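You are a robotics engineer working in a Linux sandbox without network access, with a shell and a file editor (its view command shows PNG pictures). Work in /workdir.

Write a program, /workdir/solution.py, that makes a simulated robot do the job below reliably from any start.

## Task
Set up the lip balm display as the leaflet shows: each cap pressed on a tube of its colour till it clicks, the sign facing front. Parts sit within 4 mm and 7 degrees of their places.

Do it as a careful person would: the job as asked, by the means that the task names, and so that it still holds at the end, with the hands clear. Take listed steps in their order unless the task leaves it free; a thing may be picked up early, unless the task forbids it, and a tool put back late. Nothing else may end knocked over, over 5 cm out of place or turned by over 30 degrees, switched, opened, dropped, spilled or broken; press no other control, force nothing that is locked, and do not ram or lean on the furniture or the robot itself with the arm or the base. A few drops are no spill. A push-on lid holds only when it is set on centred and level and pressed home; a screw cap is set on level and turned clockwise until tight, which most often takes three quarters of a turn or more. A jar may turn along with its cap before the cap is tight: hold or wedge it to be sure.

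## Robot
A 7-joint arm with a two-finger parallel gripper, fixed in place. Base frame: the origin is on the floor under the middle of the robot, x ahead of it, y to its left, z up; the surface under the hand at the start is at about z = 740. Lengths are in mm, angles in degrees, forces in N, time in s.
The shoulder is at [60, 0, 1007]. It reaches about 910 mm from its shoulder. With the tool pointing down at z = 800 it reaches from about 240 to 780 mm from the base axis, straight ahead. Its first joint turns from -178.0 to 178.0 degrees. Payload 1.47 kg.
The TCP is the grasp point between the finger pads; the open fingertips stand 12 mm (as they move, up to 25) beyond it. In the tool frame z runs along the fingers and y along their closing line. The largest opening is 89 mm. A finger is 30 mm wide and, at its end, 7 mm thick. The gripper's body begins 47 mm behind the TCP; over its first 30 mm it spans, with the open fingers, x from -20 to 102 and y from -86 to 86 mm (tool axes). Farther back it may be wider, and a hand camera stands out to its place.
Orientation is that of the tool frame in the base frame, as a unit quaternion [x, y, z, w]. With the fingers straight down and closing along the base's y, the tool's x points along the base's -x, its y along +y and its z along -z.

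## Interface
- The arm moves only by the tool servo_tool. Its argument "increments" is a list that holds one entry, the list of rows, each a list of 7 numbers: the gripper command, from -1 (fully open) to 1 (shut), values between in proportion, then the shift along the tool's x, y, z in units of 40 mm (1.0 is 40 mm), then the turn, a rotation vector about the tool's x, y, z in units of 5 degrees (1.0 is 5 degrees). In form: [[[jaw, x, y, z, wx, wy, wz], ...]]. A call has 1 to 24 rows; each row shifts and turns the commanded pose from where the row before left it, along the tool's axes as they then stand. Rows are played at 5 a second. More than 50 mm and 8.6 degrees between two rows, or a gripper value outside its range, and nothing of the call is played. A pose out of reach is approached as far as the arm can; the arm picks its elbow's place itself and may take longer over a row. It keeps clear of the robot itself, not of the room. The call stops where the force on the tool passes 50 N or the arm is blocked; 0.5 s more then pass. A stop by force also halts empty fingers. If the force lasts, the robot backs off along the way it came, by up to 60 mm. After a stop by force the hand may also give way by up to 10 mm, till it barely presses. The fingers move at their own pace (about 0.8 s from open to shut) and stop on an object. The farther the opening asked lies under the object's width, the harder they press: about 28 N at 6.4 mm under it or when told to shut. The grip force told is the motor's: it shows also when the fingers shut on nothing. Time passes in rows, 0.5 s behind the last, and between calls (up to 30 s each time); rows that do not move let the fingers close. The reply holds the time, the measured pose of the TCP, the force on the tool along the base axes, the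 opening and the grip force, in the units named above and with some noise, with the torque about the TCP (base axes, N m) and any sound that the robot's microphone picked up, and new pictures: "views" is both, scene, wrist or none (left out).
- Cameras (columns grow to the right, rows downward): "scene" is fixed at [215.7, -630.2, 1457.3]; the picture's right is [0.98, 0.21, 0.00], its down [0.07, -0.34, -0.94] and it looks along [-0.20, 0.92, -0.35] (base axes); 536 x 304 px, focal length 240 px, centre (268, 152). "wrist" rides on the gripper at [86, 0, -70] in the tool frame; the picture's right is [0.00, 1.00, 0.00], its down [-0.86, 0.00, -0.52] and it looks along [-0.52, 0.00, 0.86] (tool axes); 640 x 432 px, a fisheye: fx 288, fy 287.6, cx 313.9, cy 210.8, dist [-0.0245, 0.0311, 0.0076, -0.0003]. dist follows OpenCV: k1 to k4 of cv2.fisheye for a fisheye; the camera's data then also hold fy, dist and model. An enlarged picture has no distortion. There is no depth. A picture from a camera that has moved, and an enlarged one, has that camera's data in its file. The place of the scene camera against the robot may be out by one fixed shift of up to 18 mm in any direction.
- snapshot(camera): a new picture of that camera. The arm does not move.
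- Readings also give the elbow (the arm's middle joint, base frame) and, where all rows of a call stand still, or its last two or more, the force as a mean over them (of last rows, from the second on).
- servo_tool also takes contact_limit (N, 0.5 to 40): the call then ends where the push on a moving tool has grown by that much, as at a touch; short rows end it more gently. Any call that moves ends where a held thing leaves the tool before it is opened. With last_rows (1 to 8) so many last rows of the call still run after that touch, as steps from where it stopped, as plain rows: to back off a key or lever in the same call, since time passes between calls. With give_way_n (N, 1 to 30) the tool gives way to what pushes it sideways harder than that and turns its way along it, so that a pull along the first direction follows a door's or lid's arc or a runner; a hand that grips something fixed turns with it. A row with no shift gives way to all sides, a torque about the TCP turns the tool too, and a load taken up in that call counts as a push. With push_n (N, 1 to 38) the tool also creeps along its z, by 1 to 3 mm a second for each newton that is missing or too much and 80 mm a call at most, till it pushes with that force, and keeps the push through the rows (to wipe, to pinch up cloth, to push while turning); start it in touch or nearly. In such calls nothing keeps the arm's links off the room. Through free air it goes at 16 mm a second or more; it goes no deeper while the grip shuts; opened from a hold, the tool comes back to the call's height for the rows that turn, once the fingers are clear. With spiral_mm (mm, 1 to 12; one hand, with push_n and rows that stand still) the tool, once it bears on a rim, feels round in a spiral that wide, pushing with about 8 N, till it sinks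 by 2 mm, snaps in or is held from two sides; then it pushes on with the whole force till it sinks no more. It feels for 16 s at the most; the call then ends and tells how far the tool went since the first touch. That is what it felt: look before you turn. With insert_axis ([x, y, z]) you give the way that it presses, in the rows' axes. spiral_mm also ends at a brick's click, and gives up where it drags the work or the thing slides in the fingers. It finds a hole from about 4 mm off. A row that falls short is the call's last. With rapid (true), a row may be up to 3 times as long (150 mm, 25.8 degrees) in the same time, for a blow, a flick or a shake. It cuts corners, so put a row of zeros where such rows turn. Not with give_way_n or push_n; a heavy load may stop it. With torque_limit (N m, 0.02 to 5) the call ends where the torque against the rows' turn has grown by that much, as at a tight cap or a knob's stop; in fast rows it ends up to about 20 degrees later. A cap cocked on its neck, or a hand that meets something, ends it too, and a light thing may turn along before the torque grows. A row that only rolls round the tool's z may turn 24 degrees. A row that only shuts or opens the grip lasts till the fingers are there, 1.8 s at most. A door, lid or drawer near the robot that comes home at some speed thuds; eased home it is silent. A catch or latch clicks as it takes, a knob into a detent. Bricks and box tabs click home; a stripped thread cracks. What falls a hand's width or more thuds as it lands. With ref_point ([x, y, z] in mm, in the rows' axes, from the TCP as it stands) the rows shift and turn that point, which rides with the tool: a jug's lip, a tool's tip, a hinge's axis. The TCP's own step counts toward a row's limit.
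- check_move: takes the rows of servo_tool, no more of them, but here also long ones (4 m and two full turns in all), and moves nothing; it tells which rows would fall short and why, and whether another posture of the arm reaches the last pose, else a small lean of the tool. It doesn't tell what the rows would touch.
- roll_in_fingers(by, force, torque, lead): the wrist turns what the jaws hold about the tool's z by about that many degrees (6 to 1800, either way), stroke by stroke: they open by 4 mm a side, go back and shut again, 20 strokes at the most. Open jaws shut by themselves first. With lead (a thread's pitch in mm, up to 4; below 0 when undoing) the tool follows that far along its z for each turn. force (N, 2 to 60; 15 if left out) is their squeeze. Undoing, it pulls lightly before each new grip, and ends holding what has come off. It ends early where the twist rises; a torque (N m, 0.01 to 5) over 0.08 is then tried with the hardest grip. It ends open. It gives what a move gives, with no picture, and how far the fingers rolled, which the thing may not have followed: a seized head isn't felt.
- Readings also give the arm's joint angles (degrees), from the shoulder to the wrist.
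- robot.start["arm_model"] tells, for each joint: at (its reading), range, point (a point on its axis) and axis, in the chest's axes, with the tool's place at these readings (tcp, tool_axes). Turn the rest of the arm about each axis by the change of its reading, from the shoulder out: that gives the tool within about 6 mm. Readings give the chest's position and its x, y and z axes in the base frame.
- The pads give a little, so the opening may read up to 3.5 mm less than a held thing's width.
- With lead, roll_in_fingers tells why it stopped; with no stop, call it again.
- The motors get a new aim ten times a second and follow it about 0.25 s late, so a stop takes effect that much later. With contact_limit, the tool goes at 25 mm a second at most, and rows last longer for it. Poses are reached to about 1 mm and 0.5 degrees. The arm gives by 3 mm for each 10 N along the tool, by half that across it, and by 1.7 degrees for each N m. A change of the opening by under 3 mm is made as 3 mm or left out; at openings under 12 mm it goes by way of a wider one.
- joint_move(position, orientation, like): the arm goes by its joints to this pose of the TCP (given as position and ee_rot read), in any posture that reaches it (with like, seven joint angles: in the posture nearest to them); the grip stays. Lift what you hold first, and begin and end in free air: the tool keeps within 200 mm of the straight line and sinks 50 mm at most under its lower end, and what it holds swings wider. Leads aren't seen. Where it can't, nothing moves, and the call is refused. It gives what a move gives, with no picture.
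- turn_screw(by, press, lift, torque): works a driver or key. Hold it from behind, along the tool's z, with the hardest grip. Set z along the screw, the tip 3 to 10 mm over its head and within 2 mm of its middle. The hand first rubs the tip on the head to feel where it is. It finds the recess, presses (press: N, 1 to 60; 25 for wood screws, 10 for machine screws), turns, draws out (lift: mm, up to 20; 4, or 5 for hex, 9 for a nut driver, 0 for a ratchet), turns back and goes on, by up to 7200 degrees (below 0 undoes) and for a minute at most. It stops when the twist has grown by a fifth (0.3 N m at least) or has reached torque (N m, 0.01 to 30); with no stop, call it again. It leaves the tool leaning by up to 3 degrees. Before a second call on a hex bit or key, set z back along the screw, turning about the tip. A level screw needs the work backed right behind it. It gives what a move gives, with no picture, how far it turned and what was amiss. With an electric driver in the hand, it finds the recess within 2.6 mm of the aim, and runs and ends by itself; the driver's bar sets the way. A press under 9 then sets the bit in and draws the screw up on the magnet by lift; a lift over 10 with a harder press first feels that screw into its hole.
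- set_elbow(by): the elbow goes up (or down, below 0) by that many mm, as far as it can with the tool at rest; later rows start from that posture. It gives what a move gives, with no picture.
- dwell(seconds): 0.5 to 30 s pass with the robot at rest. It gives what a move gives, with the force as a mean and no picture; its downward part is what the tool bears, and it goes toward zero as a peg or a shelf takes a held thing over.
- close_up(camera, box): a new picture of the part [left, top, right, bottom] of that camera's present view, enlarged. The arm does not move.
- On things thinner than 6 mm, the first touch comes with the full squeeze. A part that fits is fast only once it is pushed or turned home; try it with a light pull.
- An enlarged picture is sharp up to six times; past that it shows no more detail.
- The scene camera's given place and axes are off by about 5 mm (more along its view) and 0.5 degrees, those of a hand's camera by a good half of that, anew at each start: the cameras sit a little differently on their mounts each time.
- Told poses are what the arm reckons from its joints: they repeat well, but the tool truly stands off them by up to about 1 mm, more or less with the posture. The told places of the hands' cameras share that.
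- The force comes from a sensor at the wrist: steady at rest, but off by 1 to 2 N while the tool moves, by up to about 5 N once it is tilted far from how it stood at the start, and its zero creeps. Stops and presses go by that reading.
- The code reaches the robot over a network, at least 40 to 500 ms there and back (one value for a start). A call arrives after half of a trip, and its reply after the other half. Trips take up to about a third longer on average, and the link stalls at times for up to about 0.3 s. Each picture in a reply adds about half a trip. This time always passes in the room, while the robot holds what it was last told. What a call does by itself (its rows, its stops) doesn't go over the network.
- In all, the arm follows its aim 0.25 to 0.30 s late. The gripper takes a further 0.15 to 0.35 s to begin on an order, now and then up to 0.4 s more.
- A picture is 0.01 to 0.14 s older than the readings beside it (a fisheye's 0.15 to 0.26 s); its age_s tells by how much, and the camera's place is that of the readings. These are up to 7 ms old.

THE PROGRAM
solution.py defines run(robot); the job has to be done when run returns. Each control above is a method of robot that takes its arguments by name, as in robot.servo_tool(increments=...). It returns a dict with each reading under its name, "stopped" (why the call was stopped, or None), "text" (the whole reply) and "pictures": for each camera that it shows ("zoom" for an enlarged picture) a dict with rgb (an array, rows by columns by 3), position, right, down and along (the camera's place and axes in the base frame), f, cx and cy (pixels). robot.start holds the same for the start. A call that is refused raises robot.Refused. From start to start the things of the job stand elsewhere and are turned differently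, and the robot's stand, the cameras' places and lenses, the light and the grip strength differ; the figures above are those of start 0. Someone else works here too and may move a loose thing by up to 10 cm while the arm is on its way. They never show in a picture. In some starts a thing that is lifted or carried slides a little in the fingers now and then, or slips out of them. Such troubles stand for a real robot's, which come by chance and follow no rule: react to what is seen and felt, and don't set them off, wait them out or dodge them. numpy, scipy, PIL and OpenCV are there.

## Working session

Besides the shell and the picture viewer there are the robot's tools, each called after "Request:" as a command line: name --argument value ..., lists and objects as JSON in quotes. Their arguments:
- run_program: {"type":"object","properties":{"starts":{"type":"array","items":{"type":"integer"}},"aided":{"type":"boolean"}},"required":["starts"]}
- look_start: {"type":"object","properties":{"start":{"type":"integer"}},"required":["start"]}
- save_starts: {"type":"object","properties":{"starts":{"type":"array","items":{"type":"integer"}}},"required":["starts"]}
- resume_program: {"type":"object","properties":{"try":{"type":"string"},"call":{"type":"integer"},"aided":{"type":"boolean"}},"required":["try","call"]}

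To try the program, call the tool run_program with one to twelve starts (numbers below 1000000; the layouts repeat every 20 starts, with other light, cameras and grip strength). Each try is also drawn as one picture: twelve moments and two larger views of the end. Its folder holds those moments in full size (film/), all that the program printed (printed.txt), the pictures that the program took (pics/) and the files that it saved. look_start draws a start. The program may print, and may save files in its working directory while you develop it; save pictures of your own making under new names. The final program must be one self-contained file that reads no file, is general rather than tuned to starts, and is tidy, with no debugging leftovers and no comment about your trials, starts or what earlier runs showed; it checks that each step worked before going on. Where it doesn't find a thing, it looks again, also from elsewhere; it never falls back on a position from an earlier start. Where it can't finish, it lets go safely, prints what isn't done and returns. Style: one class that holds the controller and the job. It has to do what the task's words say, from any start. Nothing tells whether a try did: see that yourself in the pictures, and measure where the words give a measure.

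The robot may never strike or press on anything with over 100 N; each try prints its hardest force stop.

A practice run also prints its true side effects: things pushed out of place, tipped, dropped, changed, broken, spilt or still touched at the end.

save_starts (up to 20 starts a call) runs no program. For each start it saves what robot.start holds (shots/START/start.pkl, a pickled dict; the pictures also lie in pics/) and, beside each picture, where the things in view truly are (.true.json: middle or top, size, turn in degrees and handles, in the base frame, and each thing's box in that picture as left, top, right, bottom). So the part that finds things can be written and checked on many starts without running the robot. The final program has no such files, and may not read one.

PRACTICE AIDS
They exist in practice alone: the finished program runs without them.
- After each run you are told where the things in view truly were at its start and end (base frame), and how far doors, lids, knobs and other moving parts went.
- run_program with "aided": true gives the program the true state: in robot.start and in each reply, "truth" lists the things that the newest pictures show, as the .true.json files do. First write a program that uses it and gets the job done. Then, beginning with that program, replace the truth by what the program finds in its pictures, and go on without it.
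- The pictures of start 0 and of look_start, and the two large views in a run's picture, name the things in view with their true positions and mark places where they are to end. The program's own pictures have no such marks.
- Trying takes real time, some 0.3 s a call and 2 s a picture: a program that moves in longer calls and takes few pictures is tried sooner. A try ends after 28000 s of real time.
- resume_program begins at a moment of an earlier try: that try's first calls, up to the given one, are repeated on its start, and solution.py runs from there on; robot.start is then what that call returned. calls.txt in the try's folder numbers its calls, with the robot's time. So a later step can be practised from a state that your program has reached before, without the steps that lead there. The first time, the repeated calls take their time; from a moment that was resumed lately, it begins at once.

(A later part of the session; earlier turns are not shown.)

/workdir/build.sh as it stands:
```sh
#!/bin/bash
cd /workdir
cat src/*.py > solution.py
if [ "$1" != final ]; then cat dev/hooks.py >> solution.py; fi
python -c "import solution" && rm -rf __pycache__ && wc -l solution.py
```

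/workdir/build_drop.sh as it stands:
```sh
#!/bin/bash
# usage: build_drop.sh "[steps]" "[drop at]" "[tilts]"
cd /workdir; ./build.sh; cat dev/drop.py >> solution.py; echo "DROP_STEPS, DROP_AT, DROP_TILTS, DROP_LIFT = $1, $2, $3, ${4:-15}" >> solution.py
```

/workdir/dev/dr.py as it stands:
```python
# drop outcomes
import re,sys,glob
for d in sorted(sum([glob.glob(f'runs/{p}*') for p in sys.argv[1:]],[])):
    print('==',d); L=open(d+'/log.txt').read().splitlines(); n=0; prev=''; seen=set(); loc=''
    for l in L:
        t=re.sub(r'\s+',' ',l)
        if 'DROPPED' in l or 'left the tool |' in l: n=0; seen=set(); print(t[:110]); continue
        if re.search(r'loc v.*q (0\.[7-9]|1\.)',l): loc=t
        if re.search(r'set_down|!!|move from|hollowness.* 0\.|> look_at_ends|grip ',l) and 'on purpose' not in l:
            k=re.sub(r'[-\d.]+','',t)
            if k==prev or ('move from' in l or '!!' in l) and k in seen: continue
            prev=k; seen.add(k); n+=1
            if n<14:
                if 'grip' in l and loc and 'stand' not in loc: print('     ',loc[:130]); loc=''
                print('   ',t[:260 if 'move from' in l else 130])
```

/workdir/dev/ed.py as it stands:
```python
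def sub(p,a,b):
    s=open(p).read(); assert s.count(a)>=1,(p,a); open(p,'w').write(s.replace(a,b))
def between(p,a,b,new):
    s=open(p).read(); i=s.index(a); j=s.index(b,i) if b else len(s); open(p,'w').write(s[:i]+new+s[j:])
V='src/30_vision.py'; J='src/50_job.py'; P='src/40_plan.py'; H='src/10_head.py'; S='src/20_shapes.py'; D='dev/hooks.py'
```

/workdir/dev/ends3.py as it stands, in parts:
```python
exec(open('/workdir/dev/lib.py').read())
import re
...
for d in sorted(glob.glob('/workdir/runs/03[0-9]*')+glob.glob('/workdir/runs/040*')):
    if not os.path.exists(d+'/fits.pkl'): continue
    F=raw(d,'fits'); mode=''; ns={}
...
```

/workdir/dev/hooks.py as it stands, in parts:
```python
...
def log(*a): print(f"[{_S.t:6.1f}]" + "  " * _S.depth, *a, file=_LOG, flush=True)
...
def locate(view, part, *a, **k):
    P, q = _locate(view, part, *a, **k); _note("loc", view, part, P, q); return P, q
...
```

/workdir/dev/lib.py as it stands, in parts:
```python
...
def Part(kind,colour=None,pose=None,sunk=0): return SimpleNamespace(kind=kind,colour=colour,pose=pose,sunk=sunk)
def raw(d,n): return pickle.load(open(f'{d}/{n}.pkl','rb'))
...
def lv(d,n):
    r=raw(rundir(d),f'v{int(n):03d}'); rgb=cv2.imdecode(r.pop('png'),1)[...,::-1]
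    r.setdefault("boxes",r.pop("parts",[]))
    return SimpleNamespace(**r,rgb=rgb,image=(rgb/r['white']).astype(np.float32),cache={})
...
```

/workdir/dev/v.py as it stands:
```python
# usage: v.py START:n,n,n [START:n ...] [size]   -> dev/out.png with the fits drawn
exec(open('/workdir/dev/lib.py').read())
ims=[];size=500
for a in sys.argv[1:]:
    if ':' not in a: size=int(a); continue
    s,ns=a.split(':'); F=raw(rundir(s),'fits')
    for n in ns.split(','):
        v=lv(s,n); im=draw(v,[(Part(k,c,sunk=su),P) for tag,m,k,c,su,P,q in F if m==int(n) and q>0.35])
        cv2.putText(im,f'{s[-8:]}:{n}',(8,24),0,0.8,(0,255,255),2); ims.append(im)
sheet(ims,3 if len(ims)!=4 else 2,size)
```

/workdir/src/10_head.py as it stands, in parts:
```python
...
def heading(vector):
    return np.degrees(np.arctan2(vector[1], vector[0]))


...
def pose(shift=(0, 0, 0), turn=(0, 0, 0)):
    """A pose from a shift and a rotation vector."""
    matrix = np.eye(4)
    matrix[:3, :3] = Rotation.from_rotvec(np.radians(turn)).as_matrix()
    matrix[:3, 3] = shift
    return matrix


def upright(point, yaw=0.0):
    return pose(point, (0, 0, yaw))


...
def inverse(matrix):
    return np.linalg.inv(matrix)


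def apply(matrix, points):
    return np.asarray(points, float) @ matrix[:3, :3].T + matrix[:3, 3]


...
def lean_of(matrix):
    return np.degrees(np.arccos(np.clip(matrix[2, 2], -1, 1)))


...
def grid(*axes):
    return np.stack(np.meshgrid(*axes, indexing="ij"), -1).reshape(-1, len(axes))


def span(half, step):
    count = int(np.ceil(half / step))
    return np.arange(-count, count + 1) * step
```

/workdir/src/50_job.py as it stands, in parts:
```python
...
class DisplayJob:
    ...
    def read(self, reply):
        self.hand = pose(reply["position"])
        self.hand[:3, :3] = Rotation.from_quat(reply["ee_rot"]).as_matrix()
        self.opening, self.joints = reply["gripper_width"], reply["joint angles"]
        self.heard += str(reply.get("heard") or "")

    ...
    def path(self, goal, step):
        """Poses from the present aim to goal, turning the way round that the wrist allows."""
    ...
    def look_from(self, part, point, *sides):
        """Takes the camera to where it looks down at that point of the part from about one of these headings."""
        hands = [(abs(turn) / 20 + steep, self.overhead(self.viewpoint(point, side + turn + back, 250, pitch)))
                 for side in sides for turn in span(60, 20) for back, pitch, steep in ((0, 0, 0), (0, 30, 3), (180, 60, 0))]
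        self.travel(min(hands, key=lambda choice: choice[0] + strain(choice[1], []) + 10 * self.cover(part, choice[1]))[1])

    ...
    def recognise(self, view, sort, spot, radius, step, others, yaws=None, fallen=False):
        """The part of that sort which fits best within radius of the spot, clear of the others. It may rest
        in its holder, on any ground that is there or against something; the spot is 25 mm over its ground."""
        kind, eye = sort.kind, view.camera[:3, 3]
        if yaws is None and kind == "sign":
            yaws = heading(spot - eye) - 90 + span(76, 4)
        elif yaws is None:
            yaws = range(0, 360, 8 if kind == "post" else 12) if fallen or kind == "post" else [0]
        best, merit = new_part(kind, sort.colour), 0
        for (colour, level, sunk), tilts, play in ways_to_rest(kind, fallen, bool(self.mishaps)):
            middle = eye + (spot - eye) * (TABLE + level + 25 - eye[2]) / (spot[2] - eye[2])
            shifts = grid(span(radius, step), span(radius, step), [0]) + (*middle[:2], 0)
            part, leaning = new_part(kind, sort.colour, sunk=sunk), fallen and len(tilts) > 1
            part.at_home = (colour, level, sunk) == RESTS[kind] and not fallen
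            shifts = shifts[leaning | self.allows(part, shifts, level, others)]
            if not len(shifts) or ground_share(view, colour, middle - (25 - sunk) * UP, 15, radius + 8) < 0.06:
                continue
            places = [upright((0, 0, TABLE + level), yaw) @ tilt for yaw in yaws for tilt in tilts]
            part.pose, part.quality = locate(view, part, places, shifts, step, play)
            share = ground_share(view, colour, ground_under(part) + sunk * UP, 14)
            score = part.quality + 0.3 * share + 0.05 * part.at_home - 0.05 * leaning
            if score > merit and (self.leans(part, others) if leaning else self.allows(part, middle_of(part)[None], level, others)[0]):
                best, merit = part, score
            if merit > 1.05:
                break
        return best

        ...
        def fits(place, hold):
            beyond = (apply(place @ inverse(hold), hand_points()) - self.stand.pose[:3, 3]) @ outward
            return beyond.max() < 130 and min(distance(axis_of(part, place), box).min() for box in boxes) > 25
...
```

Request:
run_program --starts '[102,103,104]' --aided true

```text
start 102: the program ran to its end; ended at 1076 s after 453 calls; force stops 0; side effects: none; picture: runs/041_start102/film.png
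truly, at the start (base frame, mm): display stand middle [520.0, 234.0, 766.0], turned -46.0 degrees; mint lip balm middle [348.0, 297.0, 776.0], turned -131.0 degrees; rose lip balm middle [286.0, 324.0, 776.0], turned -106.0 degrees; honey lip balm middle [381.0, 357.0, 776.0], turned -81.0 degrees; mint lip balm middle [301.0, 281.0, 776.0], turned -56.0 degrees; rose lip balm middle [396.0, 313.0, 776.0], turned -31.0 degrees; honey lip balm middle [333.0, 341.0, 776.0], turned -6.0 degrees; sign post middle [701.0, 168.0, 806.0], turned -60.0 degrees; sign post middle [731.0, 116.0, 806.0], turned -150.0 degrees; display sign middle [748.0, 160.0, 781.0], turned -60.0 degrees; balm cap middle [511.0, 76.0, 748.0], turned 102.0 degrees; balm cap middle [658.0, 34.0, 757.0], turned 118.0 degrees; balm cap middle [614.0, 10.0, 757.0], turned 118.0 degrees; balm cap middle [637.0, 74.0, 757.0], turned 118.0 degrees; balm cap middle [593.0, 50.0, 757.0], turned 118.0 degrees; balm cap middle [570.0, -14.0, 757.0], turned 118.0 degrees
truly, at the end (base frame, mm): display stand middle [520.0, 234.0, 766.0], turned -46.0 degrees; mint lip balm middle [348.0, 297.0, 776.0], turned -131.0 degrees; rose lip balm middle [286.0, 324.0, 776.0], turned -106.0 degrees; honey lip balm middle [381.0, 357.0, 776.0], turned -81.0 degrees; mint lip balm middle [301.0, 281.0, 776.0], turned -56.0 degrees; rose lip balm middle [396.0, 313.0, 776.0], turned -31.0 degrees; honey lip balm middle [333.0, 341.0, 776.0], turned -6.0 degrees; sign post middle [508.0, 317.0, 825.0], turned -46.0 degrees; sign post middle [604.0, 220.0, 824.0], turned 134.0 degrees; display sign middle [556.0, 269.0, 875.0], turned -46.0 degrees; balm cap middle [511.0, 76.0, 748.0], turned 102.0 degrees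; balm cap middle [658.0, 34.0, 757.0], turned 118.0 degrees; balm cap middle [614.0, 10.0, 757.0], turned 118.0 degrees; balm cap middle [637.0, 74.0, 757.0], turned 118.0 degrees; balm cap middle [593.0, 50.0, 757.0], turned 118.0 degrees; balm cap middle [570.0, -14.0, 757.0], turned 118.0 degrees
left post: dropped on purpose
right post: dropped on purpose
right post: the post needs another grip

start 103: the program ran to its end; ended at 735 s after 324 calls; force stops 0; side effects: none; picture: runs/041_start103/film.png
truly, at the start (base frame, mm): display stand middle [481.0, 425.0, 766.0], turned -28.0 degrees; mint lip balm middle [279.0, 496.0, 776.0], turned -83.0 degrees; rose lip balm middle [217.0, 468.0, 776.0], turned -58.0 degrees; honey lip balm middle [257.0, 560.0, 776.0], turned -33.0 degrees; mint lip balm middle [260.0, 450.0, 776.0], turned -8.0 degrees; rose lip balm middle [299.0, 541.0, 776.0], turned 17.0 degrees; honey lip balm middle [237.0, 514.0, 776.0], turned 42.0 degrees; sign post middle [664.0, 341.0, 806.0], turned -59.0 degrees; sign post middle [695.0, 290.0, 806.0], turned -149.0 degrees; display sign middle [711.0, 334.0, 781.0], turned -59.0 degrees; balm cap middle [462.0, 203.0, 757.0], turned 133.0 degrees; balm cap middle [566.0, 238.0, 757.0], turned 133.0 degrees; balm cap middle [530.0, 203.0, 757.0], turned 133.0 degrees; balm cap middle [513.0, 271.0, 757.0], turned 45.0 degrees; balm cap middle [498.0, 237.0, 757.0], turned 133.0 degrees; balm cap middle [493.0, 169.0, 757.0], turned 133.0 degrees
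truly, at the end (base frame, mm): display stand middle [481.0, 425.0, 766.0], turned -28.0 degrees; mint lip balm middle [279.0, 496.0, 776.0], turned -83.0 degrees; rose lip balm middle [217.0, 468.0, 776.0], turned -58.0 degrees; honey lip balm middle [257.0, 560.0, 776.0], turned -33.0 degrees; mint lip balm middle [260.0, 450.0, 776.0], turned -8.0 degrees; rose lip balm middle [299.0, 541.0, 776.0], turned 17.0 degrees; honey lip balm middle [237.0, 514.0, 776.0], turned 42.0 degrees; sign post middle [445.0, 501.0, 824.0], turned -29.0 degrees; sign post middle [565.0, 437.0, 824.0], turned 152.0 degrees; display sign middle [505.0, 469.0, 875.0], turned -28.0 degrees; balm cap middle [462.0, 203.0, 757.0], turned 133.0 degrees; balm cap middle [566.0, 238.0, 757.0], turned 133.0 degrees; balm cap middle [530.0, 203.0, 757.0], turned 133.0 degrees; balm cap middle [513.0, 271.0, 757.0], turned 45.0 degrees; balm cap middle [498.0, 237.0, 757.0], turned 133.0 degrees; balm cap middle [493.0, 169.0, 757.0], turned 133.0 degrees
left post: dropped on purpose
right post: dropped on purpose
sign: the sign is not where it was
sign: the sign is not where it was

start 104: the program ran to its end; ended at 1495 s after 475 calls; force stops 0; side effects: none; picture: runs/041_start104/film.png
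truly, at the start (base frame, mm): display stand middle [459.0, 263.0, 766.0], turned 52.0 degrees; mint lip balm middle [354.0, 425.0, 776.0], turned -99.0 degrees; rose lip balm middle [286.0, 415.0, 776.0], turned -74.0 degrees; honey lip balm middle [349.0, 493.0, 776.0], turned -49.0 degrees; mint lip balm middle [322.0, 386.0, 776.0], turned -24.0 degrees; rose lip balm middle [385.0, 464.0, 776.0], turned 1.0 degrees; honey lip balm middle [318.0, 454.0, 776.0], turned 26.0 degrees; sign post middle [669.0, 212.0, 806.0], turned -56.0 degrees; sign post middle [702.0, 163.0, 806.0], turned -146.0 degrees; display sign middle [716.0, 208.0, 781.0], turned -56.0 degrees; balm cap middle [492.0, 58.0, 757.0], turned 148.0 degrees; balm cap middle [584.0, 119.0, 757.0], turned 148.0 degrees; balm cap middle [557.0, 76.0, 757.0], turned 148.0 degrees; balm cap middle [536.0, 158.0, 757.0], turned 115.0 degrees; balm cap middle [509.0, 123.0, 757.0], turned 138.0 degrees; balm cap middle [531.0, 34.0, 757.0], turned 148.0 degrees
truly, at the end (base frame, mm): display stand middle [459.0, 263.0, 766.0], turned 52.0 degrees; mint lip balm middle [354.0, 425.0, 776.0], turned -99.0 degrees; rose lip balm middle [286.0, 415.0, 776.0], turned -74.0 degrees; honey lip balm middle [349.0, 493.0, 776.0], turned -49.0 degrees; mint lip balm middle [322.0, 386.0, 776.0], turned -24.0 degrees; rose lip balm middle [385.0, 464.0, 776.0], turned 1.0 degrees; honey lip balm middle [318.0, 454.0, 776.0], turned 26.0 degrees; sign post middle [461.0, 348.0, 824.0], turned -127.0 degrees; sign post middle [377.0, 240.0, 824.0], turned 52.0 degrees; display sign middle [420.0, 294.0, 875.0], turned 52.0 degrees; balm cap middle [492.0, 58.0, 757.0], turned 148.0 degrees; balm cap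 middle [584.0, 119.0, 757.0], turned 148.0 degrees; balm cap middle [557.0, 76.0, 757.0], turned 148.0 degrees; balm cap middle [536.0, 158.0, 757.0], turned 115.0 degrees; balm cap middle [509.0, 123.0, 757.0], turned 138.0 degrees; balm cap middle [531.0, 34.0, 757.0], turned 148.0 degrees
left post: dropped on purpose
left post: the post is not where it was
right post: no post is in sight
right post: dropped on purpose
```

```bash
cd /workdir; python dev/dr.py 041 | cut -c1-170; grep -h "hollowness\|WRONG" runs/041*/log.txt | sed 's/  */ /g' | tr '\n' ';'
```

```text
== runs/041_start102
[ 143.7] DROPPED post [507.8 317.5 811.9] yaw -45.6 lean 0.1
    [ 274.7] > look_at_ends post call 134
    [ 283.5] hollowness (right way round) v92 0.56
      [ 283.5] loc v92 post [395.1 471. 747. ] yaw -16.9 lean 90.0 q 0.87 err [0.2 0.6 0. ] tilt 90 yaw 98.0
    [ 283.5] grip [411. 464. 771.] roll 77 pitch 45*1 open 25.0 cost 0.0 strain 2.6
    [ 316.0] set_down 115 strain 2.2 [410.1 136.1 740. ] yaw -158.8 lean 0.0 roll 0 pitch 45*-1
      [ 307.0] loc v94 post [509.1 419.9 747. ] yaw 157.8 lean 90.0 q 0.92 err [-0. 0.3 0. ] tilt 90 yaw 98.0
    [ 338.9] grip [410. 136. 861.] roll 90 pitch 0*0 open 25.0 cost 0.0 strain 0.5
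    [ 366.9] hollowness (right way round) v98 0.48
      [ 366.9] loc v98 post [409.5 136.2 740. ] yaw 113.1 lean 0.0 q 0.78 err [-0.5 0.2 0.5] tilt 180 yaw 21.0
    [ 366.9] grip [421. 141. 877.] roll -2 pitch 10*-1 open 25.0 cost 0.0 strain 0.5
    [ 379.5] set_down 48 strain 3.5 [420.8 19.2 781.2] yaw -18.7 lean 106.0 roll -70 pitch 64*1
    [ 419.1] > look_at_ends post call 185
    [ 422.7] hollowness (right way round) v102 0.49
      [ 422.7] loc v102 post [420.2 17.5 747. ] yaw 75.9 lean 90.0 q 0.86 err [-0.7 0.7 0. ] tilt 90 yaw -109.0
    [ 422.7] grip [454. 117. 772.] roll 125 pitch 25*1 open 25.0 cost 0.0 strain 2.2
    [ 443.6] set_down 90 strain 3.3 [360.1 116.1 740. ] yaw 161.2 lean 0.0 roll 37 pitch 65*-1
      [ 434.9] loc v104 post [420.2 16.8 747. ] yaw 69.4 lean 90.0 q 0.96 err [-0.5 -0.1 0. ] tilt 90 yaw -109.0
    [ 469.5] grip [360. 116. 861.] roll 40 pitch 0*0 open 25.0 cost 0.0 strain 0.1
[ 526.8] DROPPED post [672.5 164.7 788.8] yaw 175.5 lean 0.1
    [ 713.4] > look_at_ends post call 309
      [ 730.8] loc v170 post [650.4 249.7 765. ] yaw 119.6 lean 90.0 q 0.80 err [-0.8 0.8 -0. ] tilt 90 yaw -146.0
    [ 730.8] grip [654. 244. 789.] roll 78 pitch 20*1 open 25.0 cost 1 strain 8.4
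      [ 741.3] loc v172 post [720.6 145.4 765. ] yaw -55.7 lean 90.0 q 0.98 err [-0.3 0.3 -0. ] tilt 90 yaw -146.0
    [ 741.3] !! the post needs another grip
    [ 928.2] > look_at_ends post call 391
      [ 945.6] loc v229 post [650.5 249.6 765. ] yaw 120.6 lean 90.0 q 0.75 err [-0.6 0.7 -0. ] tilt 90 yaw -146.0
    [ 945.6] grip [654. 244. 789.] roll 78 pitch 20*1 open 25.0 cost 1 strain 8.5
    [ 974.3] set_down 114 strain 2.6 [420. 86.3 740. ] yaw 153.5 lean 0.0 roll 38 pitch 50*-1
      [ 965.3] loc v231 post [720.3 146. 765. ] yaw 128.9 lean 90.0 q 0.97 err [-0.6 0.9 0. ] tilt 90 yaw -146.0
    [ 998.7] grip [420. 86. 861.] roll -50 pitch 0*0 open 25.0 cost 0.0 strain 0.1
    [1004.9] hollowness (right way round) v232 0.38
      [1004.9] loc v232 post [419.9 86. 740. ] yaw -115.9 lean 0.0 q 0.94 err [-0.1 -0. 0.5] tilt 0 yaw -117.0
    [1004.9] grip [420. 86. 861.] roll -51 pitch 0*0 open 25.0 cost 0.0 strain 0.2
== runs/041_start103
[ 101.0] DROPPED post [554.2 420.1 805.9] yaw -43.2 lean 0.1
      [ 183.1] loc v46 post [615.2 373.6 740. ] yaw -50.7 lean 0.0 q 0.96 err [ 0.2 -0.4 0.5] tilt 0 yaw -50.0
    [ 183.1] grip [615. 374. 861.] roll -5 pitch 0*0 open 25.0 cost 0.0 strain 0.0
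    [ 193.3] hollowness (right way round) v47 0.29
      [ 193.3] loc v47 post [614.9 373.4 740. ] yaw -50.5 lean 0.0 q 0.94 err [-0.1 -0.6 0.5] tilt 0 yaw -50.0
    [ 193.3] grip [615. 373. 861.] roll -6 pitch 0*0 open 25.0 cost 0.0 strain 0.0
[ 244.3] DROPPED post [591.5 406.9 804.2] yaw 163.8 lean 0.3
    [ 370.2] > look_at_ends post call 159
    [ 373.2] hollowness (right way round) v83 0.08
      [ 390.8] loc v85 post [621.7 388.8 747. ] yaw 21.8 lean 90.0 q 0.98 err [-0. -0.3 0. ] tilt 90 yaw -172.0
    [ 390.8] grip [619. 408. 772.] roll -62 pitch 25*1 open 25.0 cost 0.0 strain 10.8
    [ 409.4] set_down 108 strain 3.6 [351. 325.9 740. ] yaw 148.2 lean 0.0 roll 77 pitch 65*-1
      [ 400.8] loc v87 post [604.1 515.8 746.5] yaw -80.4 lean 85.7 q 0.75 err [-0.2 3.1 4.1] tilt 90 yaw -172.0
    [ 436.2] grip [351. 326. 861.] roll -10 pitch 0*0 open 25.0 cost 0.0 strain 0.0
    [ 457.2] hollowness (right way round) v91 0.5
      [ 457.2] loc v91 post [350.5 326.9 740. ] yaw -124.8 lean 0.0 q 0.84 err [-0.5 -1.1 0.5] tilt 180 yaw 57.0
    [ 457.2] grip [358. 337. 877.] roll -7 pitch 10*-1 open 25.0 cost 0.0 strain 0.5
    [ 468.4] set_down 39 strain 3.5 [592.7 265.9 781.2] yaw 1.5 lean 106.0 roll -66 pitch 64*1
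    [ 507.0] > look_at_ends post call 214
    [ 510.1] hollowness (right way round) v95 0.55
      [ 510.1] loc v95 post [592.1 260.8 747. ] yaw -65.2 lean 90.0 q 0.95 err [-0.4 -0.7 -0. ] tilt 90 yaw -89.0
    [ 510.1] grip [591. 316. 772.] roll 119 pitch 40*1 open 25.0 cost 1 strain 12.5
    [ 526.2] set_down 107 strain 3.1 [311. 355.9 740. ] yaw 134.8 lean 0.0 roll 97 pitch 50*-1
      [ 518.1] loc v97 post [592.1 261.1 747. ] yaw 70.8 lean 90.0 q 1.00 err [-0.5 -0.4 0. ] tilt 90 yaw -89.0
    [ 551.2] grip [311. 356. 861.] roll 10 pitch 0*0 open 25.0 cost 0.0 strain 0.0
== runs/041_start104
[ 70.9] DROPPED post [431.1 234.9 806.1] yaw 32.0 lean 0.3
    [ 460.8] !! the post is not where it was
    [ 973.9] !! no post is in sight
    [1072.1] > look_at_ends post call 309
      [1086.6] loc v222 post [411.1 301.8 799. ] yaw 69.3 lean 90.0 q 0.84 err [ 0.7 -0.8 0. ] tilt 90 yaw 43.0
    [1086.6] grip [487. 221. 824.] roll 74 pitch 40*-1 open 25.0 cost 0.0 strain 2.3
    [1103.5] set_down 120 strain 2.7 [569.1 213.6 740. ] yaw -37.2 lean 0.0 roll 62 pitch 50*1
      [1090.7] loc v223 post [410.8 301.6 799. ] yaw -46.7 lean 90.0 q 0.74 err [ 0.4 -1.1 0. ] tilt 90 yaw 43.0
    [1124.4] grip [569. 214. 861.] roll -30 pitch 0*0 open 25.0 cost 0.0 strain 0.1
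    [1146.3] hollowness (right way round) v228 0.45
      [1146.3] loc v228 post [570.1 212.6 740. ] yaw -127.2 lean 0.0 q 0.85 err [ 1.1 -1.4 0.5] tilt 180 yaw 53.0
    [1146.3] grip [578. 222. 877.] roll -30 pitch 10*-1 open 25.0 cost 0.0 strain 0.6
    [1157.0] set_down 55 strain 3.5 [159.3 338.2 781.2] yaw -84.8 lean 106.0 roll 70 pitch 64*1
    [1195.7] > look_at_ends post call 361
    [1204.3] hollowness (right way round) v232 0.47
      [1204.3] loc v232 post [154.8 335.8 747. ] yaw 4.5 lean 90.0 q 0.95 err [ 0. -1.7 0. ] tilt 90 yaw -175.0
    [1204.3] grip [273. 346. 771.] roll -127 pitch 20*1 open 25.0 cost 1 strain 7.8
    [1219.7] set_down 101 strain 3.6 [389.1 153.6 740. ] yaw 165.0 lean 0.0 roll 38 pitch 70*-1
[1268.6] DROPPED post [420.3 239.1 807.9] yaw -65.0 lean 0.4
    [1424.7] hollowness (right way round) v267 0.58
      [1424.7] loc v267 post [394.5 174.3 740. ] yaw -30.9 lean 0.0 q 1.00 err [ 0.5 -0.7 0.5] tilt 0 yaw -31.0
    [1424.7] grip [392. 170. 860.] roll -32 pitch 24*1 open 25.0 cost 0.0 strain 1.3
[ 283.5] hollowness (right way round) v92 0.56;[ 283.5] WRONG ON PURPOSE;[ 344.7] hollowness (right way round) v95 -0.1;[ 366.9] hollowness (right way round) v98 0.48;[ 422.7] hollowness (right way round) v102 0.49;[ 473.5] hollowness (right way round) v105 0.48;[ 722.2] hollowness (right way round) v169 -0.14;[ 730.8] hollowness (right way round) v170 -0.07;[ 937.0] hollowness (right way round) v228 -0.13;[ 945.6] hollowness (right way round) v229 -0.07;[1004.9] hollowness (right way round) v232 0.38;[ 193.3] hollowness (right way round) v47 0.29;[ 373.2] hollowness (right way round) v83 0.08;[ 381.3] hollowness (right way round) v84 0.0;[ 390.8] hollowness (right way round) v85 0.16;[ 390.8] WRONG ON PURPOSE;[ 442.4] hollowness (right way round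) v88 -0.49;[ 457.2] hollowness (right way round) v91 0.5;[ 510.1] hollowness (right way round) v95 0.55;[ 556.9] hollowness (right way round) v98 0.47;[1079.2] hollowness (right way round) v221 -0.08;[1086.6] hollowness (right way round) v222 -0.09;[1086.6] WRONG ON PURPOSE;[1130.0] hollowness (right way round) v225 -0.45;[1146.3] hollowness (right way round) v228 0.45;[1204.3] hollowness (right way round) v232 0.47;[1252.2] hollowness (right way round) v235 0.49;[1424.7] hollowness (right way round) v267 0.58;
```

```bash
cd /workdir && awk '/do_step sign/{f=1} f' runs/041_start103/log.txt | grep -v "q 0.[0-3]" | cut -c1-170 | head -60
```

```text
[ 587.3] > do_step sign  call 249
[ 587.3]   > pick sign  call 249
[ 592.4]     loc v102 sign  [717.7 329.4 746. ] yaw -58.6 lean 6.0 q 0.57 err [10.1 -4.2 -0.2] tilt 4 yaw -59.0
[ 592.4]     !! the sign is not where it was
[ 592.4]   !! the sign is not where it was
[ 592.4] > get_clear call 252
[ 595.4]   > unwind call 254
[ 599.3] > do_step sign  call 256
[ 599.3]   > find_stand call 256
[ 601.6]     loc v103 stand  [481.3 426.  737.7] yaw -28.3 lean 0.0 q 0.96 err [ 0.3  1.  -2.3] tilt 0 yaw -28.0
[ 609.0]   > inspect sign call 259
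[ 609.0]   > take_stock call 260
[ 609.0]     > unwind call 260
[ 616.7]     loc v106 tube mint [511.4 270.5 740. ] yaw 0.1 lean 0.0 q 0.46 err [ 251.4 -179.5   -4.7] tilt 0 yaw -8.0
[ 616.7]     loc v107 tube mint [279.  495.6 745. ] yaw -0.1 lean 0.0 q 0.81 err [ 0.  -0.4  0.3] tilt 0 yaw -83.0
[ 616.7]     loc v107 tube mint [259.2 449.5 745. ] yaw -0.5 lean 0.0 q 0.94 err [-0.8 -0.5  0.2] tilt 0 yaw -8.0
[ 616.7]     loc v107 tube mint [255.7 460.8 745. ] yaw 1.8 lean 10.1 q 0.72 err [-2.6  5.6 -0.2] tilt 0 yaw -8.0
[ 616.7]     loc v107 tube mint [256.  460.7 745. ] yaw 2.0 lean 10.0 q 0.69 err [-2.4  5.5 -0.2] tilt 0 yaw -8.0
[ 616.7]     loc v105 block blue [257.7 505.5 740. ] yaw 66.6 lean 0.0 q 0.81 
[ 616.7]     loc v107 tube rose [298.9 541.7 745. ] yaw 0.0 lean 0.0 q 0.87 err [-0.1  0.7  0.3] tilt 0 yaw 17.0
[ 616.7]     loc v107 tube rose [298.2 549.7 745. ] yaw -3.2 lean 6.9 q 0.72 err [-0.5  5.   0. ] tilt 0 yaw 17.0
[ 616.7]     loc v107 tube rose [297.9 555.5 745. ] yaw 0.6 lean 11.4 q 0.66 err [-0.7  8.3 -0.4] tilt 0 yaw 17.0
[ 616.7]     loc v107 tube rose [216.8 467.9 745. ] yaw -1.1 lean 0.0 q 0.86 err [-0.2 -0.1  0.2] tilt 0 yaw -58.0
[ 616.7]     loc v107 tube honey [256.5 559.9 745. ] yaw -4.3 lean 0.0 q 0.95 err [-0.5 -0.1  0.2] tilt 0 yaw -33.0
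[ 616.7]     loc v107 tube honey [236.7 513.9 745. ] yaw 5.7 lean 0.0 q 0.84 err [-0.3 -0.1  0.2] tilt 0 yaw 42.0
[ 616.7]     loc v106 cap mint [512.  270.5 748. ] yaw -6.0 lean 0.0 q 0.90 err [-1.  -0.5 -0. ] tilt 0 yaw 45.0
[ 616.7]     loc v107 cap mint [279.4 494.4 760. ] yaw 0.0 lean 0.0 q 0.56 err [-233.6  223.4   12. ] tilt 0 yaw 45.0
[ 616.7]     loc v107 cap mint [275.6 513.1 760. ] yaw 0.1 lean 0.0 q 0.54 err [-237.4  242.1   12. ] tilt 0 yaw 45.0
[ 616.7]     loc v108 cap mint [460.9 202.2 748. ] yaw -4.5 lean 0.0 q 0.88 err [-1.1 -0.8 -0. ] tilt 0 yaw 133.0
[ 616.7]     loc v105 board wood [512.  220.2 740. ] yaw 42.5 lean 0.0 q 0.82 
[ 616.7]     loc v106 cap rose [497.3 236.4 748. ] yaw -6.4 lean 0.0 q 0.87 err [-0.7 -0.6 -0. ] tilt 0 yaw 133.0
[ 616.7]     loc v106 cap rose [564.9 236.9 748. ] yaw -6.5 lean 0.0 q 0.90 err [-1.1 -1.1 -0. ] tilt 0 yaw 133.0
[ 616.7]     loc v106 cap honey [528.6 202.7 748. ] yaw -8.2 lean 0.0 q 0.96 err [-1.4 -0.3 -0. ] tilt 0 yaw 133.0
[ 616.7]     loc v108 cap honey [492.2 168.6 748. ] yaw -7.5 lean 0.0 q 0.94 err [-0.8 -0.4 -0. ] tilt 0 yaw 133.0
[ 616.7]     loc v105 rack wood [691.4 323.5 740. ] yaw 121.2 lean 0.0 q 0.83 
[ 616.7]     loc v110 sign  [709.7 331.  746. ] yaw -58.6 lean 5.3 q 0.90 err [ 0.  -0.8 -0.2] tilt 4 yaw -59.0
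[ 616.7]     loc v110 sign  [708.1 330.6 746. ] yaw -58.3 lean 4.1 q 0.92 err [-0.9 -1.  -0.1] tilt 4 yaw -59.0
[ 631.4]     loc v115 tube mint [277.9 496.7 745. ] yaw -2.5 lean 0.0 q 0.86 err [-1.1  0.7  0.2] tilt 0 yaw -83.0
[ 631.4]     loc v116 sign  [709.6 331.7 746. ] yaw -58.7 lean 5.2 q 0.94 err [-0.   0.1 -0.1] tilt 4 yaw -59.0
[ 631.4]   > pick sign  call 276
[ 642.8]     loc v117 sign  [708.3 328.3 746. ] yaw -60.2 lean 4.1 q 0.55 err [-0.9 -2.8 -0.1] tilt 4 yaw -59.0
[ 642.8]     !! the sign is not where it was
[ 642.8]   !! the sign is not where it was
[ 642.8] > get_clear call 279
[ 646.0]   > unwind call 281
[ 651.9] > do_step sign  call 283
[ 651.9]   > find_stand call 283
[ 654.3]     loc v118 stand  [481.1 426.1 737.5] yaw -28.3 lean 0.0 q 0.96 err [ 0.1  1.1 -2.5] tilt 0 yaw -28.0
[ 661.5]   > inspect sign call 286
[ 661.5]   > take_stock call 287
[ 661.5]     > unwind call 287
[ 669.4]     loc v121 tube mint [511.7 270.  740. ] yaw -0.7 lean 0.0 q 0.42 err [ 251.7 -180.    -4.7] tilt 0 yaw -8.0
[ 669.4]     loc v122 tube mint [279.3 495.4 745. ] yaw -0.3 lean 0.0 q 0.81 err [ 0.3 -0.6  0.2] tilt 0 yaw -83.0
[ 669.4]     loc v122 tube mint [259.4 449.3 745. ] yaw 4.3 lean 0.0 q 0.97 err [-0.6 -0.7  0.2] tilt 0 yaw -8.0
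[ 669.4]     loc v122 tube mint [256.5 460.1 745. ] yaw 1.5 lean 9.5 q 0.72 err [-2.1  5.2 -0.2] tilt 0 yaw -8.0
[ 669.4]     loc v123 tube mint [460.7 202.3 740. ] yaw -0.0 lean 0.0 q 0.41 err [ 200.7 -247.7   -4.7] tilt 0 yaw -8.0
[ 669.4]     loc v122 tube mint [256.8 459.3 745. ] yaw 0.8 lean 8.8 q 0.73 err [-1.9  4.7 -0.1] tilt 0 yaw -8.0
[ 669.4]     loc v120 block blue [258.  505.5 740. ] yaw 66.7 lean 0.0 q 0.79 
[ 669.4]     loc v122 tube rose [299.1 541.5 745. ] yaw -0.0 lean 0.0 q 0.87 err [0.1 0.5 0.3] tilt 0 yaw 17.0
[ 669.4]     loc v122 tube rose [311.3 523.7 745. ] yaw -1.3 lean 11.1 q 0.44 err [  6.6 -19.2  -0.3] tilt 0 yaw 17.0
```

```bash
cd /workdir && grep "loc v.* sign" runs/041_start10[234]/log.txt | awk '$0 !~ /q 0.[0-3]/' | tail -0; for s in 102 103 104; do awk '/pick sign/{f=1} /set_in|take_stock/{f=0} f' runs/041_start$s/log.txt | grep "loc v" | cut -c1-150; done; python dev/v.py 103:102,117,133,134 600
```

```text
[1037.6]     loc v236 sign  [742.4 157.7 746. ] yaw -60.3 lean 7.2 q 0.87 err [-1.7 -0.3 -0.3] tilt 5 yaw -60.0
[1043.2]     loc v237 sign  [744.9 159.4 746. ] yaw -60.5 lean 4.5 q 0.98 err [-0.6  0.4 -0.1] tilt 5 yaw -60.0
[ 592.4]     loc v102 sign  [717.7 329.4 746. ] yaw -58.6 lean 6.0 q 0.57 err [10.1 -4.2 -0.2] tilt 4 yaw -59.0
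[ 601.6]     loc v103 stand  [481.3 426.  737.7] yaw -28.3 lean 0.0 q 0.96 err [ 0.3  1.  -2.3] tilt 0 yaw -28.0
[ 609.0]     loc v104 sign  [505.  469.9 840. ] yaw -28.3 lean 0.0 q 0.00 
[ 642.8]     loc v117 sign  [708.3 328.3 746. ] yaw -60.2 lean 4.1 q 0.55 err [-0.9 -2.8 -0.1] tilt 4 yaw -59.0
[ 654.3]     loc v118 stand  [481.1 426.1 737.5] yaw -28.3 lean 0.0 q 0.96 err [ 0.1  1.1 -2.5] tilt 0 yaw -28.0
[ 661.5]     loc v119 sign  [504.8 470.  840. ] yaw -28.3 lean 0.0 q 0.00 
[ 692.5]     loc v131 sign  [708.9 331.5 746. ] yaw -58.5 lean 4.1 q 0.88 err [-0.1  0.  -0.1] tilt 4 yaw -59.0
[ 703.6]     loc v132 sign  [709.1 331.1 746. ] yaw -58.7 lean 4.3 q 0.88 err [ 0.5 -1.  -0.1] tilt 4 yaw -59.0
[1460.7]     loc v271 sign  [712.  203.7 746. ] yaw -56.0 lean 7.1 q 1.00 err [-0.6 -1.7 -0.3] tilt 5 yaw -56.0
[1465.3]     loc v272 sign  [713.6 205.7 746. ] yaw -55.9 lean 4.4 q 0.95 err [-0.  -1.  -0.1] tilt 5 yaw -56.0
```

View /workdir/dev/out.png

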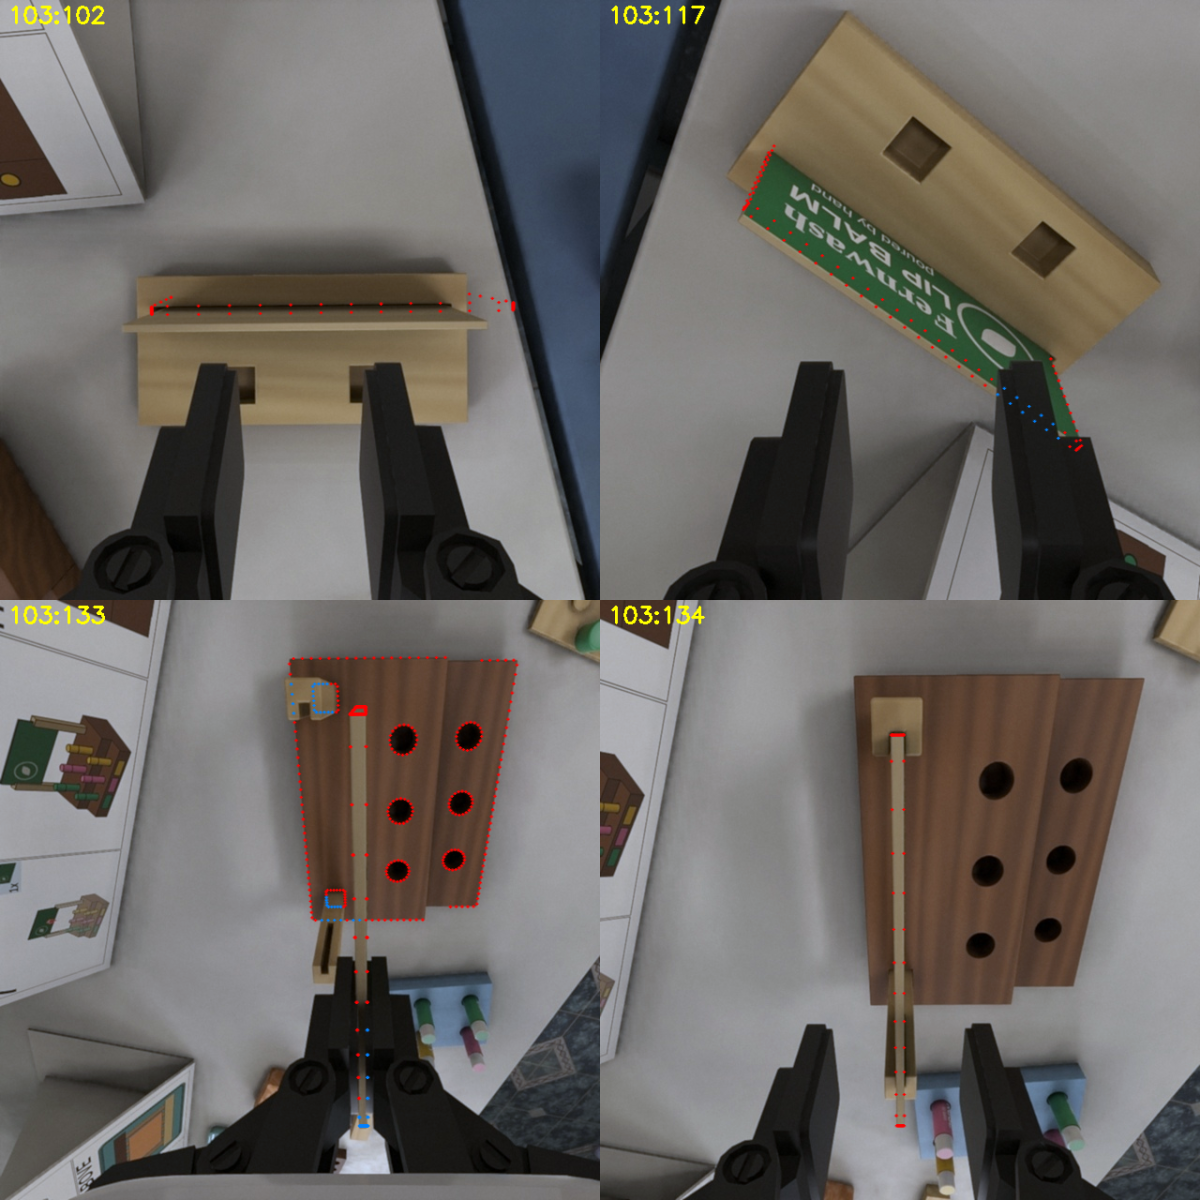

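```bash
cd /workdir && cat > dev/sg.py <<'E'
exec(open('/workdir/dev/lib.py').read())
import re
from multiprocessing import Pool
cases=[]
for d in sorted(glob.glob('/workdir/runs/03[3-9]*')+glob.glob('/workdir/runs/04*')):
    if not os.path.exists(d+'/fits.pkl'): continue
    F=raw(d,'fits'); mode=''; first=[]; second=[]
    for l in open(d+'/log.txt'):
        m=re.search(r'> (\w+)',l)
        if m and m.group(1)!='unwind': mode=m.group(1); k=0
        m=re.search(r'loc v(\d+) sign',l)
        if m and mode=='pick': k+=1; (first if k==1 else second).append(int(m.group(1)))
    if not second: continue
    ref=[f for f in F if f[1]==second[-1] and f[2]=='sign'][0]
    for n in first: cases.append((d,n,ref[5],[f for f in F if f[1]==n and f[2]=='sign'][0]))
def one(c):
    d,n,ref,f=c; v=lv(d,n); p=Part('sign',None,ref,13); eye=apply(inverse(ref),v.camera[:3,3])
    def err(P): return np.linalg.norm(apply(P,(0,0,70))-apply(ref,(0,0,70)))
    out=f'{d[-11:]} v{n} eye {eye.round(0)} pitch {180-lean_of(v.hand):.0f} was q{f[6]:.2f} e{err(f[5]):.1f}'
    for count,step,leans in ((3,1.5,(-8,-4,4,8)),(8,1.5,(-8,-4,4,8)),(8,1.5,(-6,-4,4,6))):
        shifts=grid(span(24,step),span(24,step),[0])+(*(ref[:2,3]+(2.3,-3.1)),0)
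        places=[upright((0,0,746),y)@pose(turn=(l,0,0)) for y in heading(ref[:3,0])+0.9+span(8,2) for l in leans]
        P,q=locate(v,p,places,shifts,step,(4,4,0.01,1.5,1.5,6),count=count); out+=f' | q{q:.2f} e{err(P):.1f}'
    return out
with Pool(4) as pool:
    for o in pool.imap(one,cases): print(o)
E
nproc; python dev/sg.py
```

```text
2
034_start69 v655 eye [  1. -15. 288.] pitch 30 was q0.68 e6.6 | q0.73 e0.9 | q0.81 e1.6 | q0.88 e1.5
035_start75 v73 eye [ -4. 108. 259.] pitch 0 was q0.79 e1.1 | q0.80 e1.1 | q0.80 e1.1 | q0.80 e1.1
036_start76 v139 eye [ -1. -16. 287.] pitch 30 was q0.80 e0.5 | q0.80 e0.5 | q0.80 e0.5 | q0.80 e0.5
036_start77 v77 eye [  0. 116. 264.] pitch 1 was q0.89 e0.5 | q0.87 e0.5 | q0.87 e0.5 | q0.87 e0.5
036_start79 v123 eye [  -4. -152.  239.] pitch 0 was q0.91 e2.9 | q0.93 e2.4 | q0.93 e2.4 | q0.93 e2.4
036_start80 v82 eye [  6. 114. 260.] pitch 0 was q0.85 e0.6 | q0.84 e0.5 | q0.84 e0.5 | q0.84 e0.5
036_start81 v80 eye [ -1. 114. 260.] pitch 0 was q0.90 e0.5 | q0.91 e0.5 | q0.91 e0.5 | q0.91 e0.5
036_start82 v124 eye [ -0. -14. 290.] pitch 30 was q0.90 e0.6 | q0.75 e1.2 | q0.75 e1.2 | q0.73 e0.5
036_start83 v111 eye [ -4. -10. 293.] pitch 30 was q0.82 e0.2 | q0.92 e0.2 | q0.92 e0.2 | q0.92 e0.2
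036_start84 v79 eye [ -5. -15. 289.] pitch 30 was q0.98 e0.7 | q0.95 e0.7 | q0.95 e0.7 | q0.95 e0.7
036_start85 v149 eye [  86. -147.  239.] pitch 0 was q0.25 e25.4 | q0.95 e0.5 | q0.95 e0.5 | q0.95 e0.5
036_start85 v154 eye [ -3. -13. 285.] pitch 30 was q0.98 e1.0 | q0.88 e1.1 | q0.98 e1.0 | q0.98 e1.0
038_start78 v177 eye [  2.  23. 296.] pitch 30 was q0.75 e1.0 | q0.74 e1.0 | q0.74 e1.0 | q0.75 e0.6
039_start86 v116 eye [  2. 110. 260.] pitch 0 was q0.95 e0.8 | q0.94 e0.8 | q0.94 e0.8 | q0.94 e0.8
039_start87 v100 eye [ -9. 118. 261.] pitch 0 was q0.76 e0.6 | q0.72 e0.5 | q0.75 e0.6 | q0.76 e0.6
039_start88 v74 eye [ 12. 111. 258.] pitch 0 was q0.82 e0.8 | q0.81 e0.8 | q0.81 e0.8 | q0.81 e0.8
039_start89 v84 eye [ -2. -11. 292.] pitch 30 was q0.77 e3.9 | q0.72 e3.9 | q0.78 e2.0 | q0.78 e2.0
039_start89 v90 eye [ -2. -11. 293.] pitch 30 was q1.00 e0.8 | q0.95 e0.8 | q0.95 e0.8 | q0.95 e0.8
039_start90 v73 eye [ -2. -14. 284.] pitch 30 was q0.82 e0.7 | q0.80 e0.7 | q0.80 e0.7 | q0.80 e0.7
039_start91 v98 eye [  0.  14. 295.] pitch 30 was q0.90 e0.5 | q0.82 e0.5 | q0.82 e0.5 | q0.82 e0.5
039_start92 v81 eye [  6. -14. 285.] pitch 30 was q1.00 e0.8 | q1.00 e0.8 | q1.00 e0.8 | q1.00 e0.8
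039_start93 v95 eye [  3. 114. 260.] pitch 0 was q0.91 e0.6 | q0.91 e0.6 | q0.91 e0.6 | q0.91 e0.6
039_start94 v80 eye [ -6. 115. 260.] pitch 0 was q0.82 e0.2 | q0.85 e0.2 | q0.85 e0.2 | q0.85 e0.2
039_start95 v78 eye [ -1. 110. 259.] pitch 0 was q0.86 e0.5 | q0.82 e0.5 | q0.82 e0.5 | q0.82 e0.5
40_start100 v185 eye [ -3. 117. 260.] pitch 0 was q0.89 e0.5 | q0.89 e0.6 | q0.91 e0.9 | q0.91 e0.9
040_start96 v406 eye [ -2.  21. 288.] pitch 30 was q0.88 e0.8 | q0.85 e0.7 | q0.93 e0.9 | q0.93 e0.9
040_start97 v217 eye [ -1. 115. 262.] pitch 0 was q0.79 e0.6 | q0.80 e0.6 | q0.80 e0.6 | q0.80 e0.6
040_start99 v642 eye [  5. -10. 285.] pitch 30 was q0.87 e0.7 | q0.97 e0.7 | q0.97 e0.7 | q0.97 e0.7
41_start102 v236 eye [  81. -113.  247.] pitch 0 was q0.87 e0.5 | q0.92 e0.2 | q0.92 e0.2 | q0.92 e0.2
41_start103 v102 eye [ -6.  27. 296.] pitch 30 was q0.57 e11.7 | q0.53 e9.9 | q0.57 e3.3 | q0.57 e3.3
41_start103 v117 eye [ 77. -86. 267.] pitch 0 was q0.55 e2.1 | q0.86 e0.7 | q0.86 e0.7 | q0.87 e0.7
41_start103 v131 eye [ 76. -75. 305.] pitch 60 was q0.88 e1.9 | q0.91 e1.9 | q0.91 e1.9 | q0.91 e1.9
41_start104 v271 eye [  84. -115.  241.] pitch 0 was q1.00 e0.9 | q0.93 e0.9 | q0.97 e1.1 | q0.94 e0.6
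```

```bash
cd /workdir && cat > /tmp/e4.py <<'E'
exec(open('dev/ed.py').read())
sub(J,'(0, 30, 3), (180, 60, 0))]','(0, 30, 5), (180, 60, 0))]')
sub(J,'part.pose, part.quality = locate(view, part, places, shifts, step, play)','part.pose, part.quality = locate(view, part, places, shifts, step, play, count=7 if kind == "sign" else 3)')
E
python /tmp/e4.py; rm -rf /tmp/src_v6; cp -r src /tmp/src_v6; ./build_drop.sh "[0,1,2,3,4,5]" "[3,4,5]" "[0]"; df -h /workdir | tail -1; du -sh runs
```

```text
1648 solution.py
/dev/vda        252G   12G   70G  15% /
11G	runs
```

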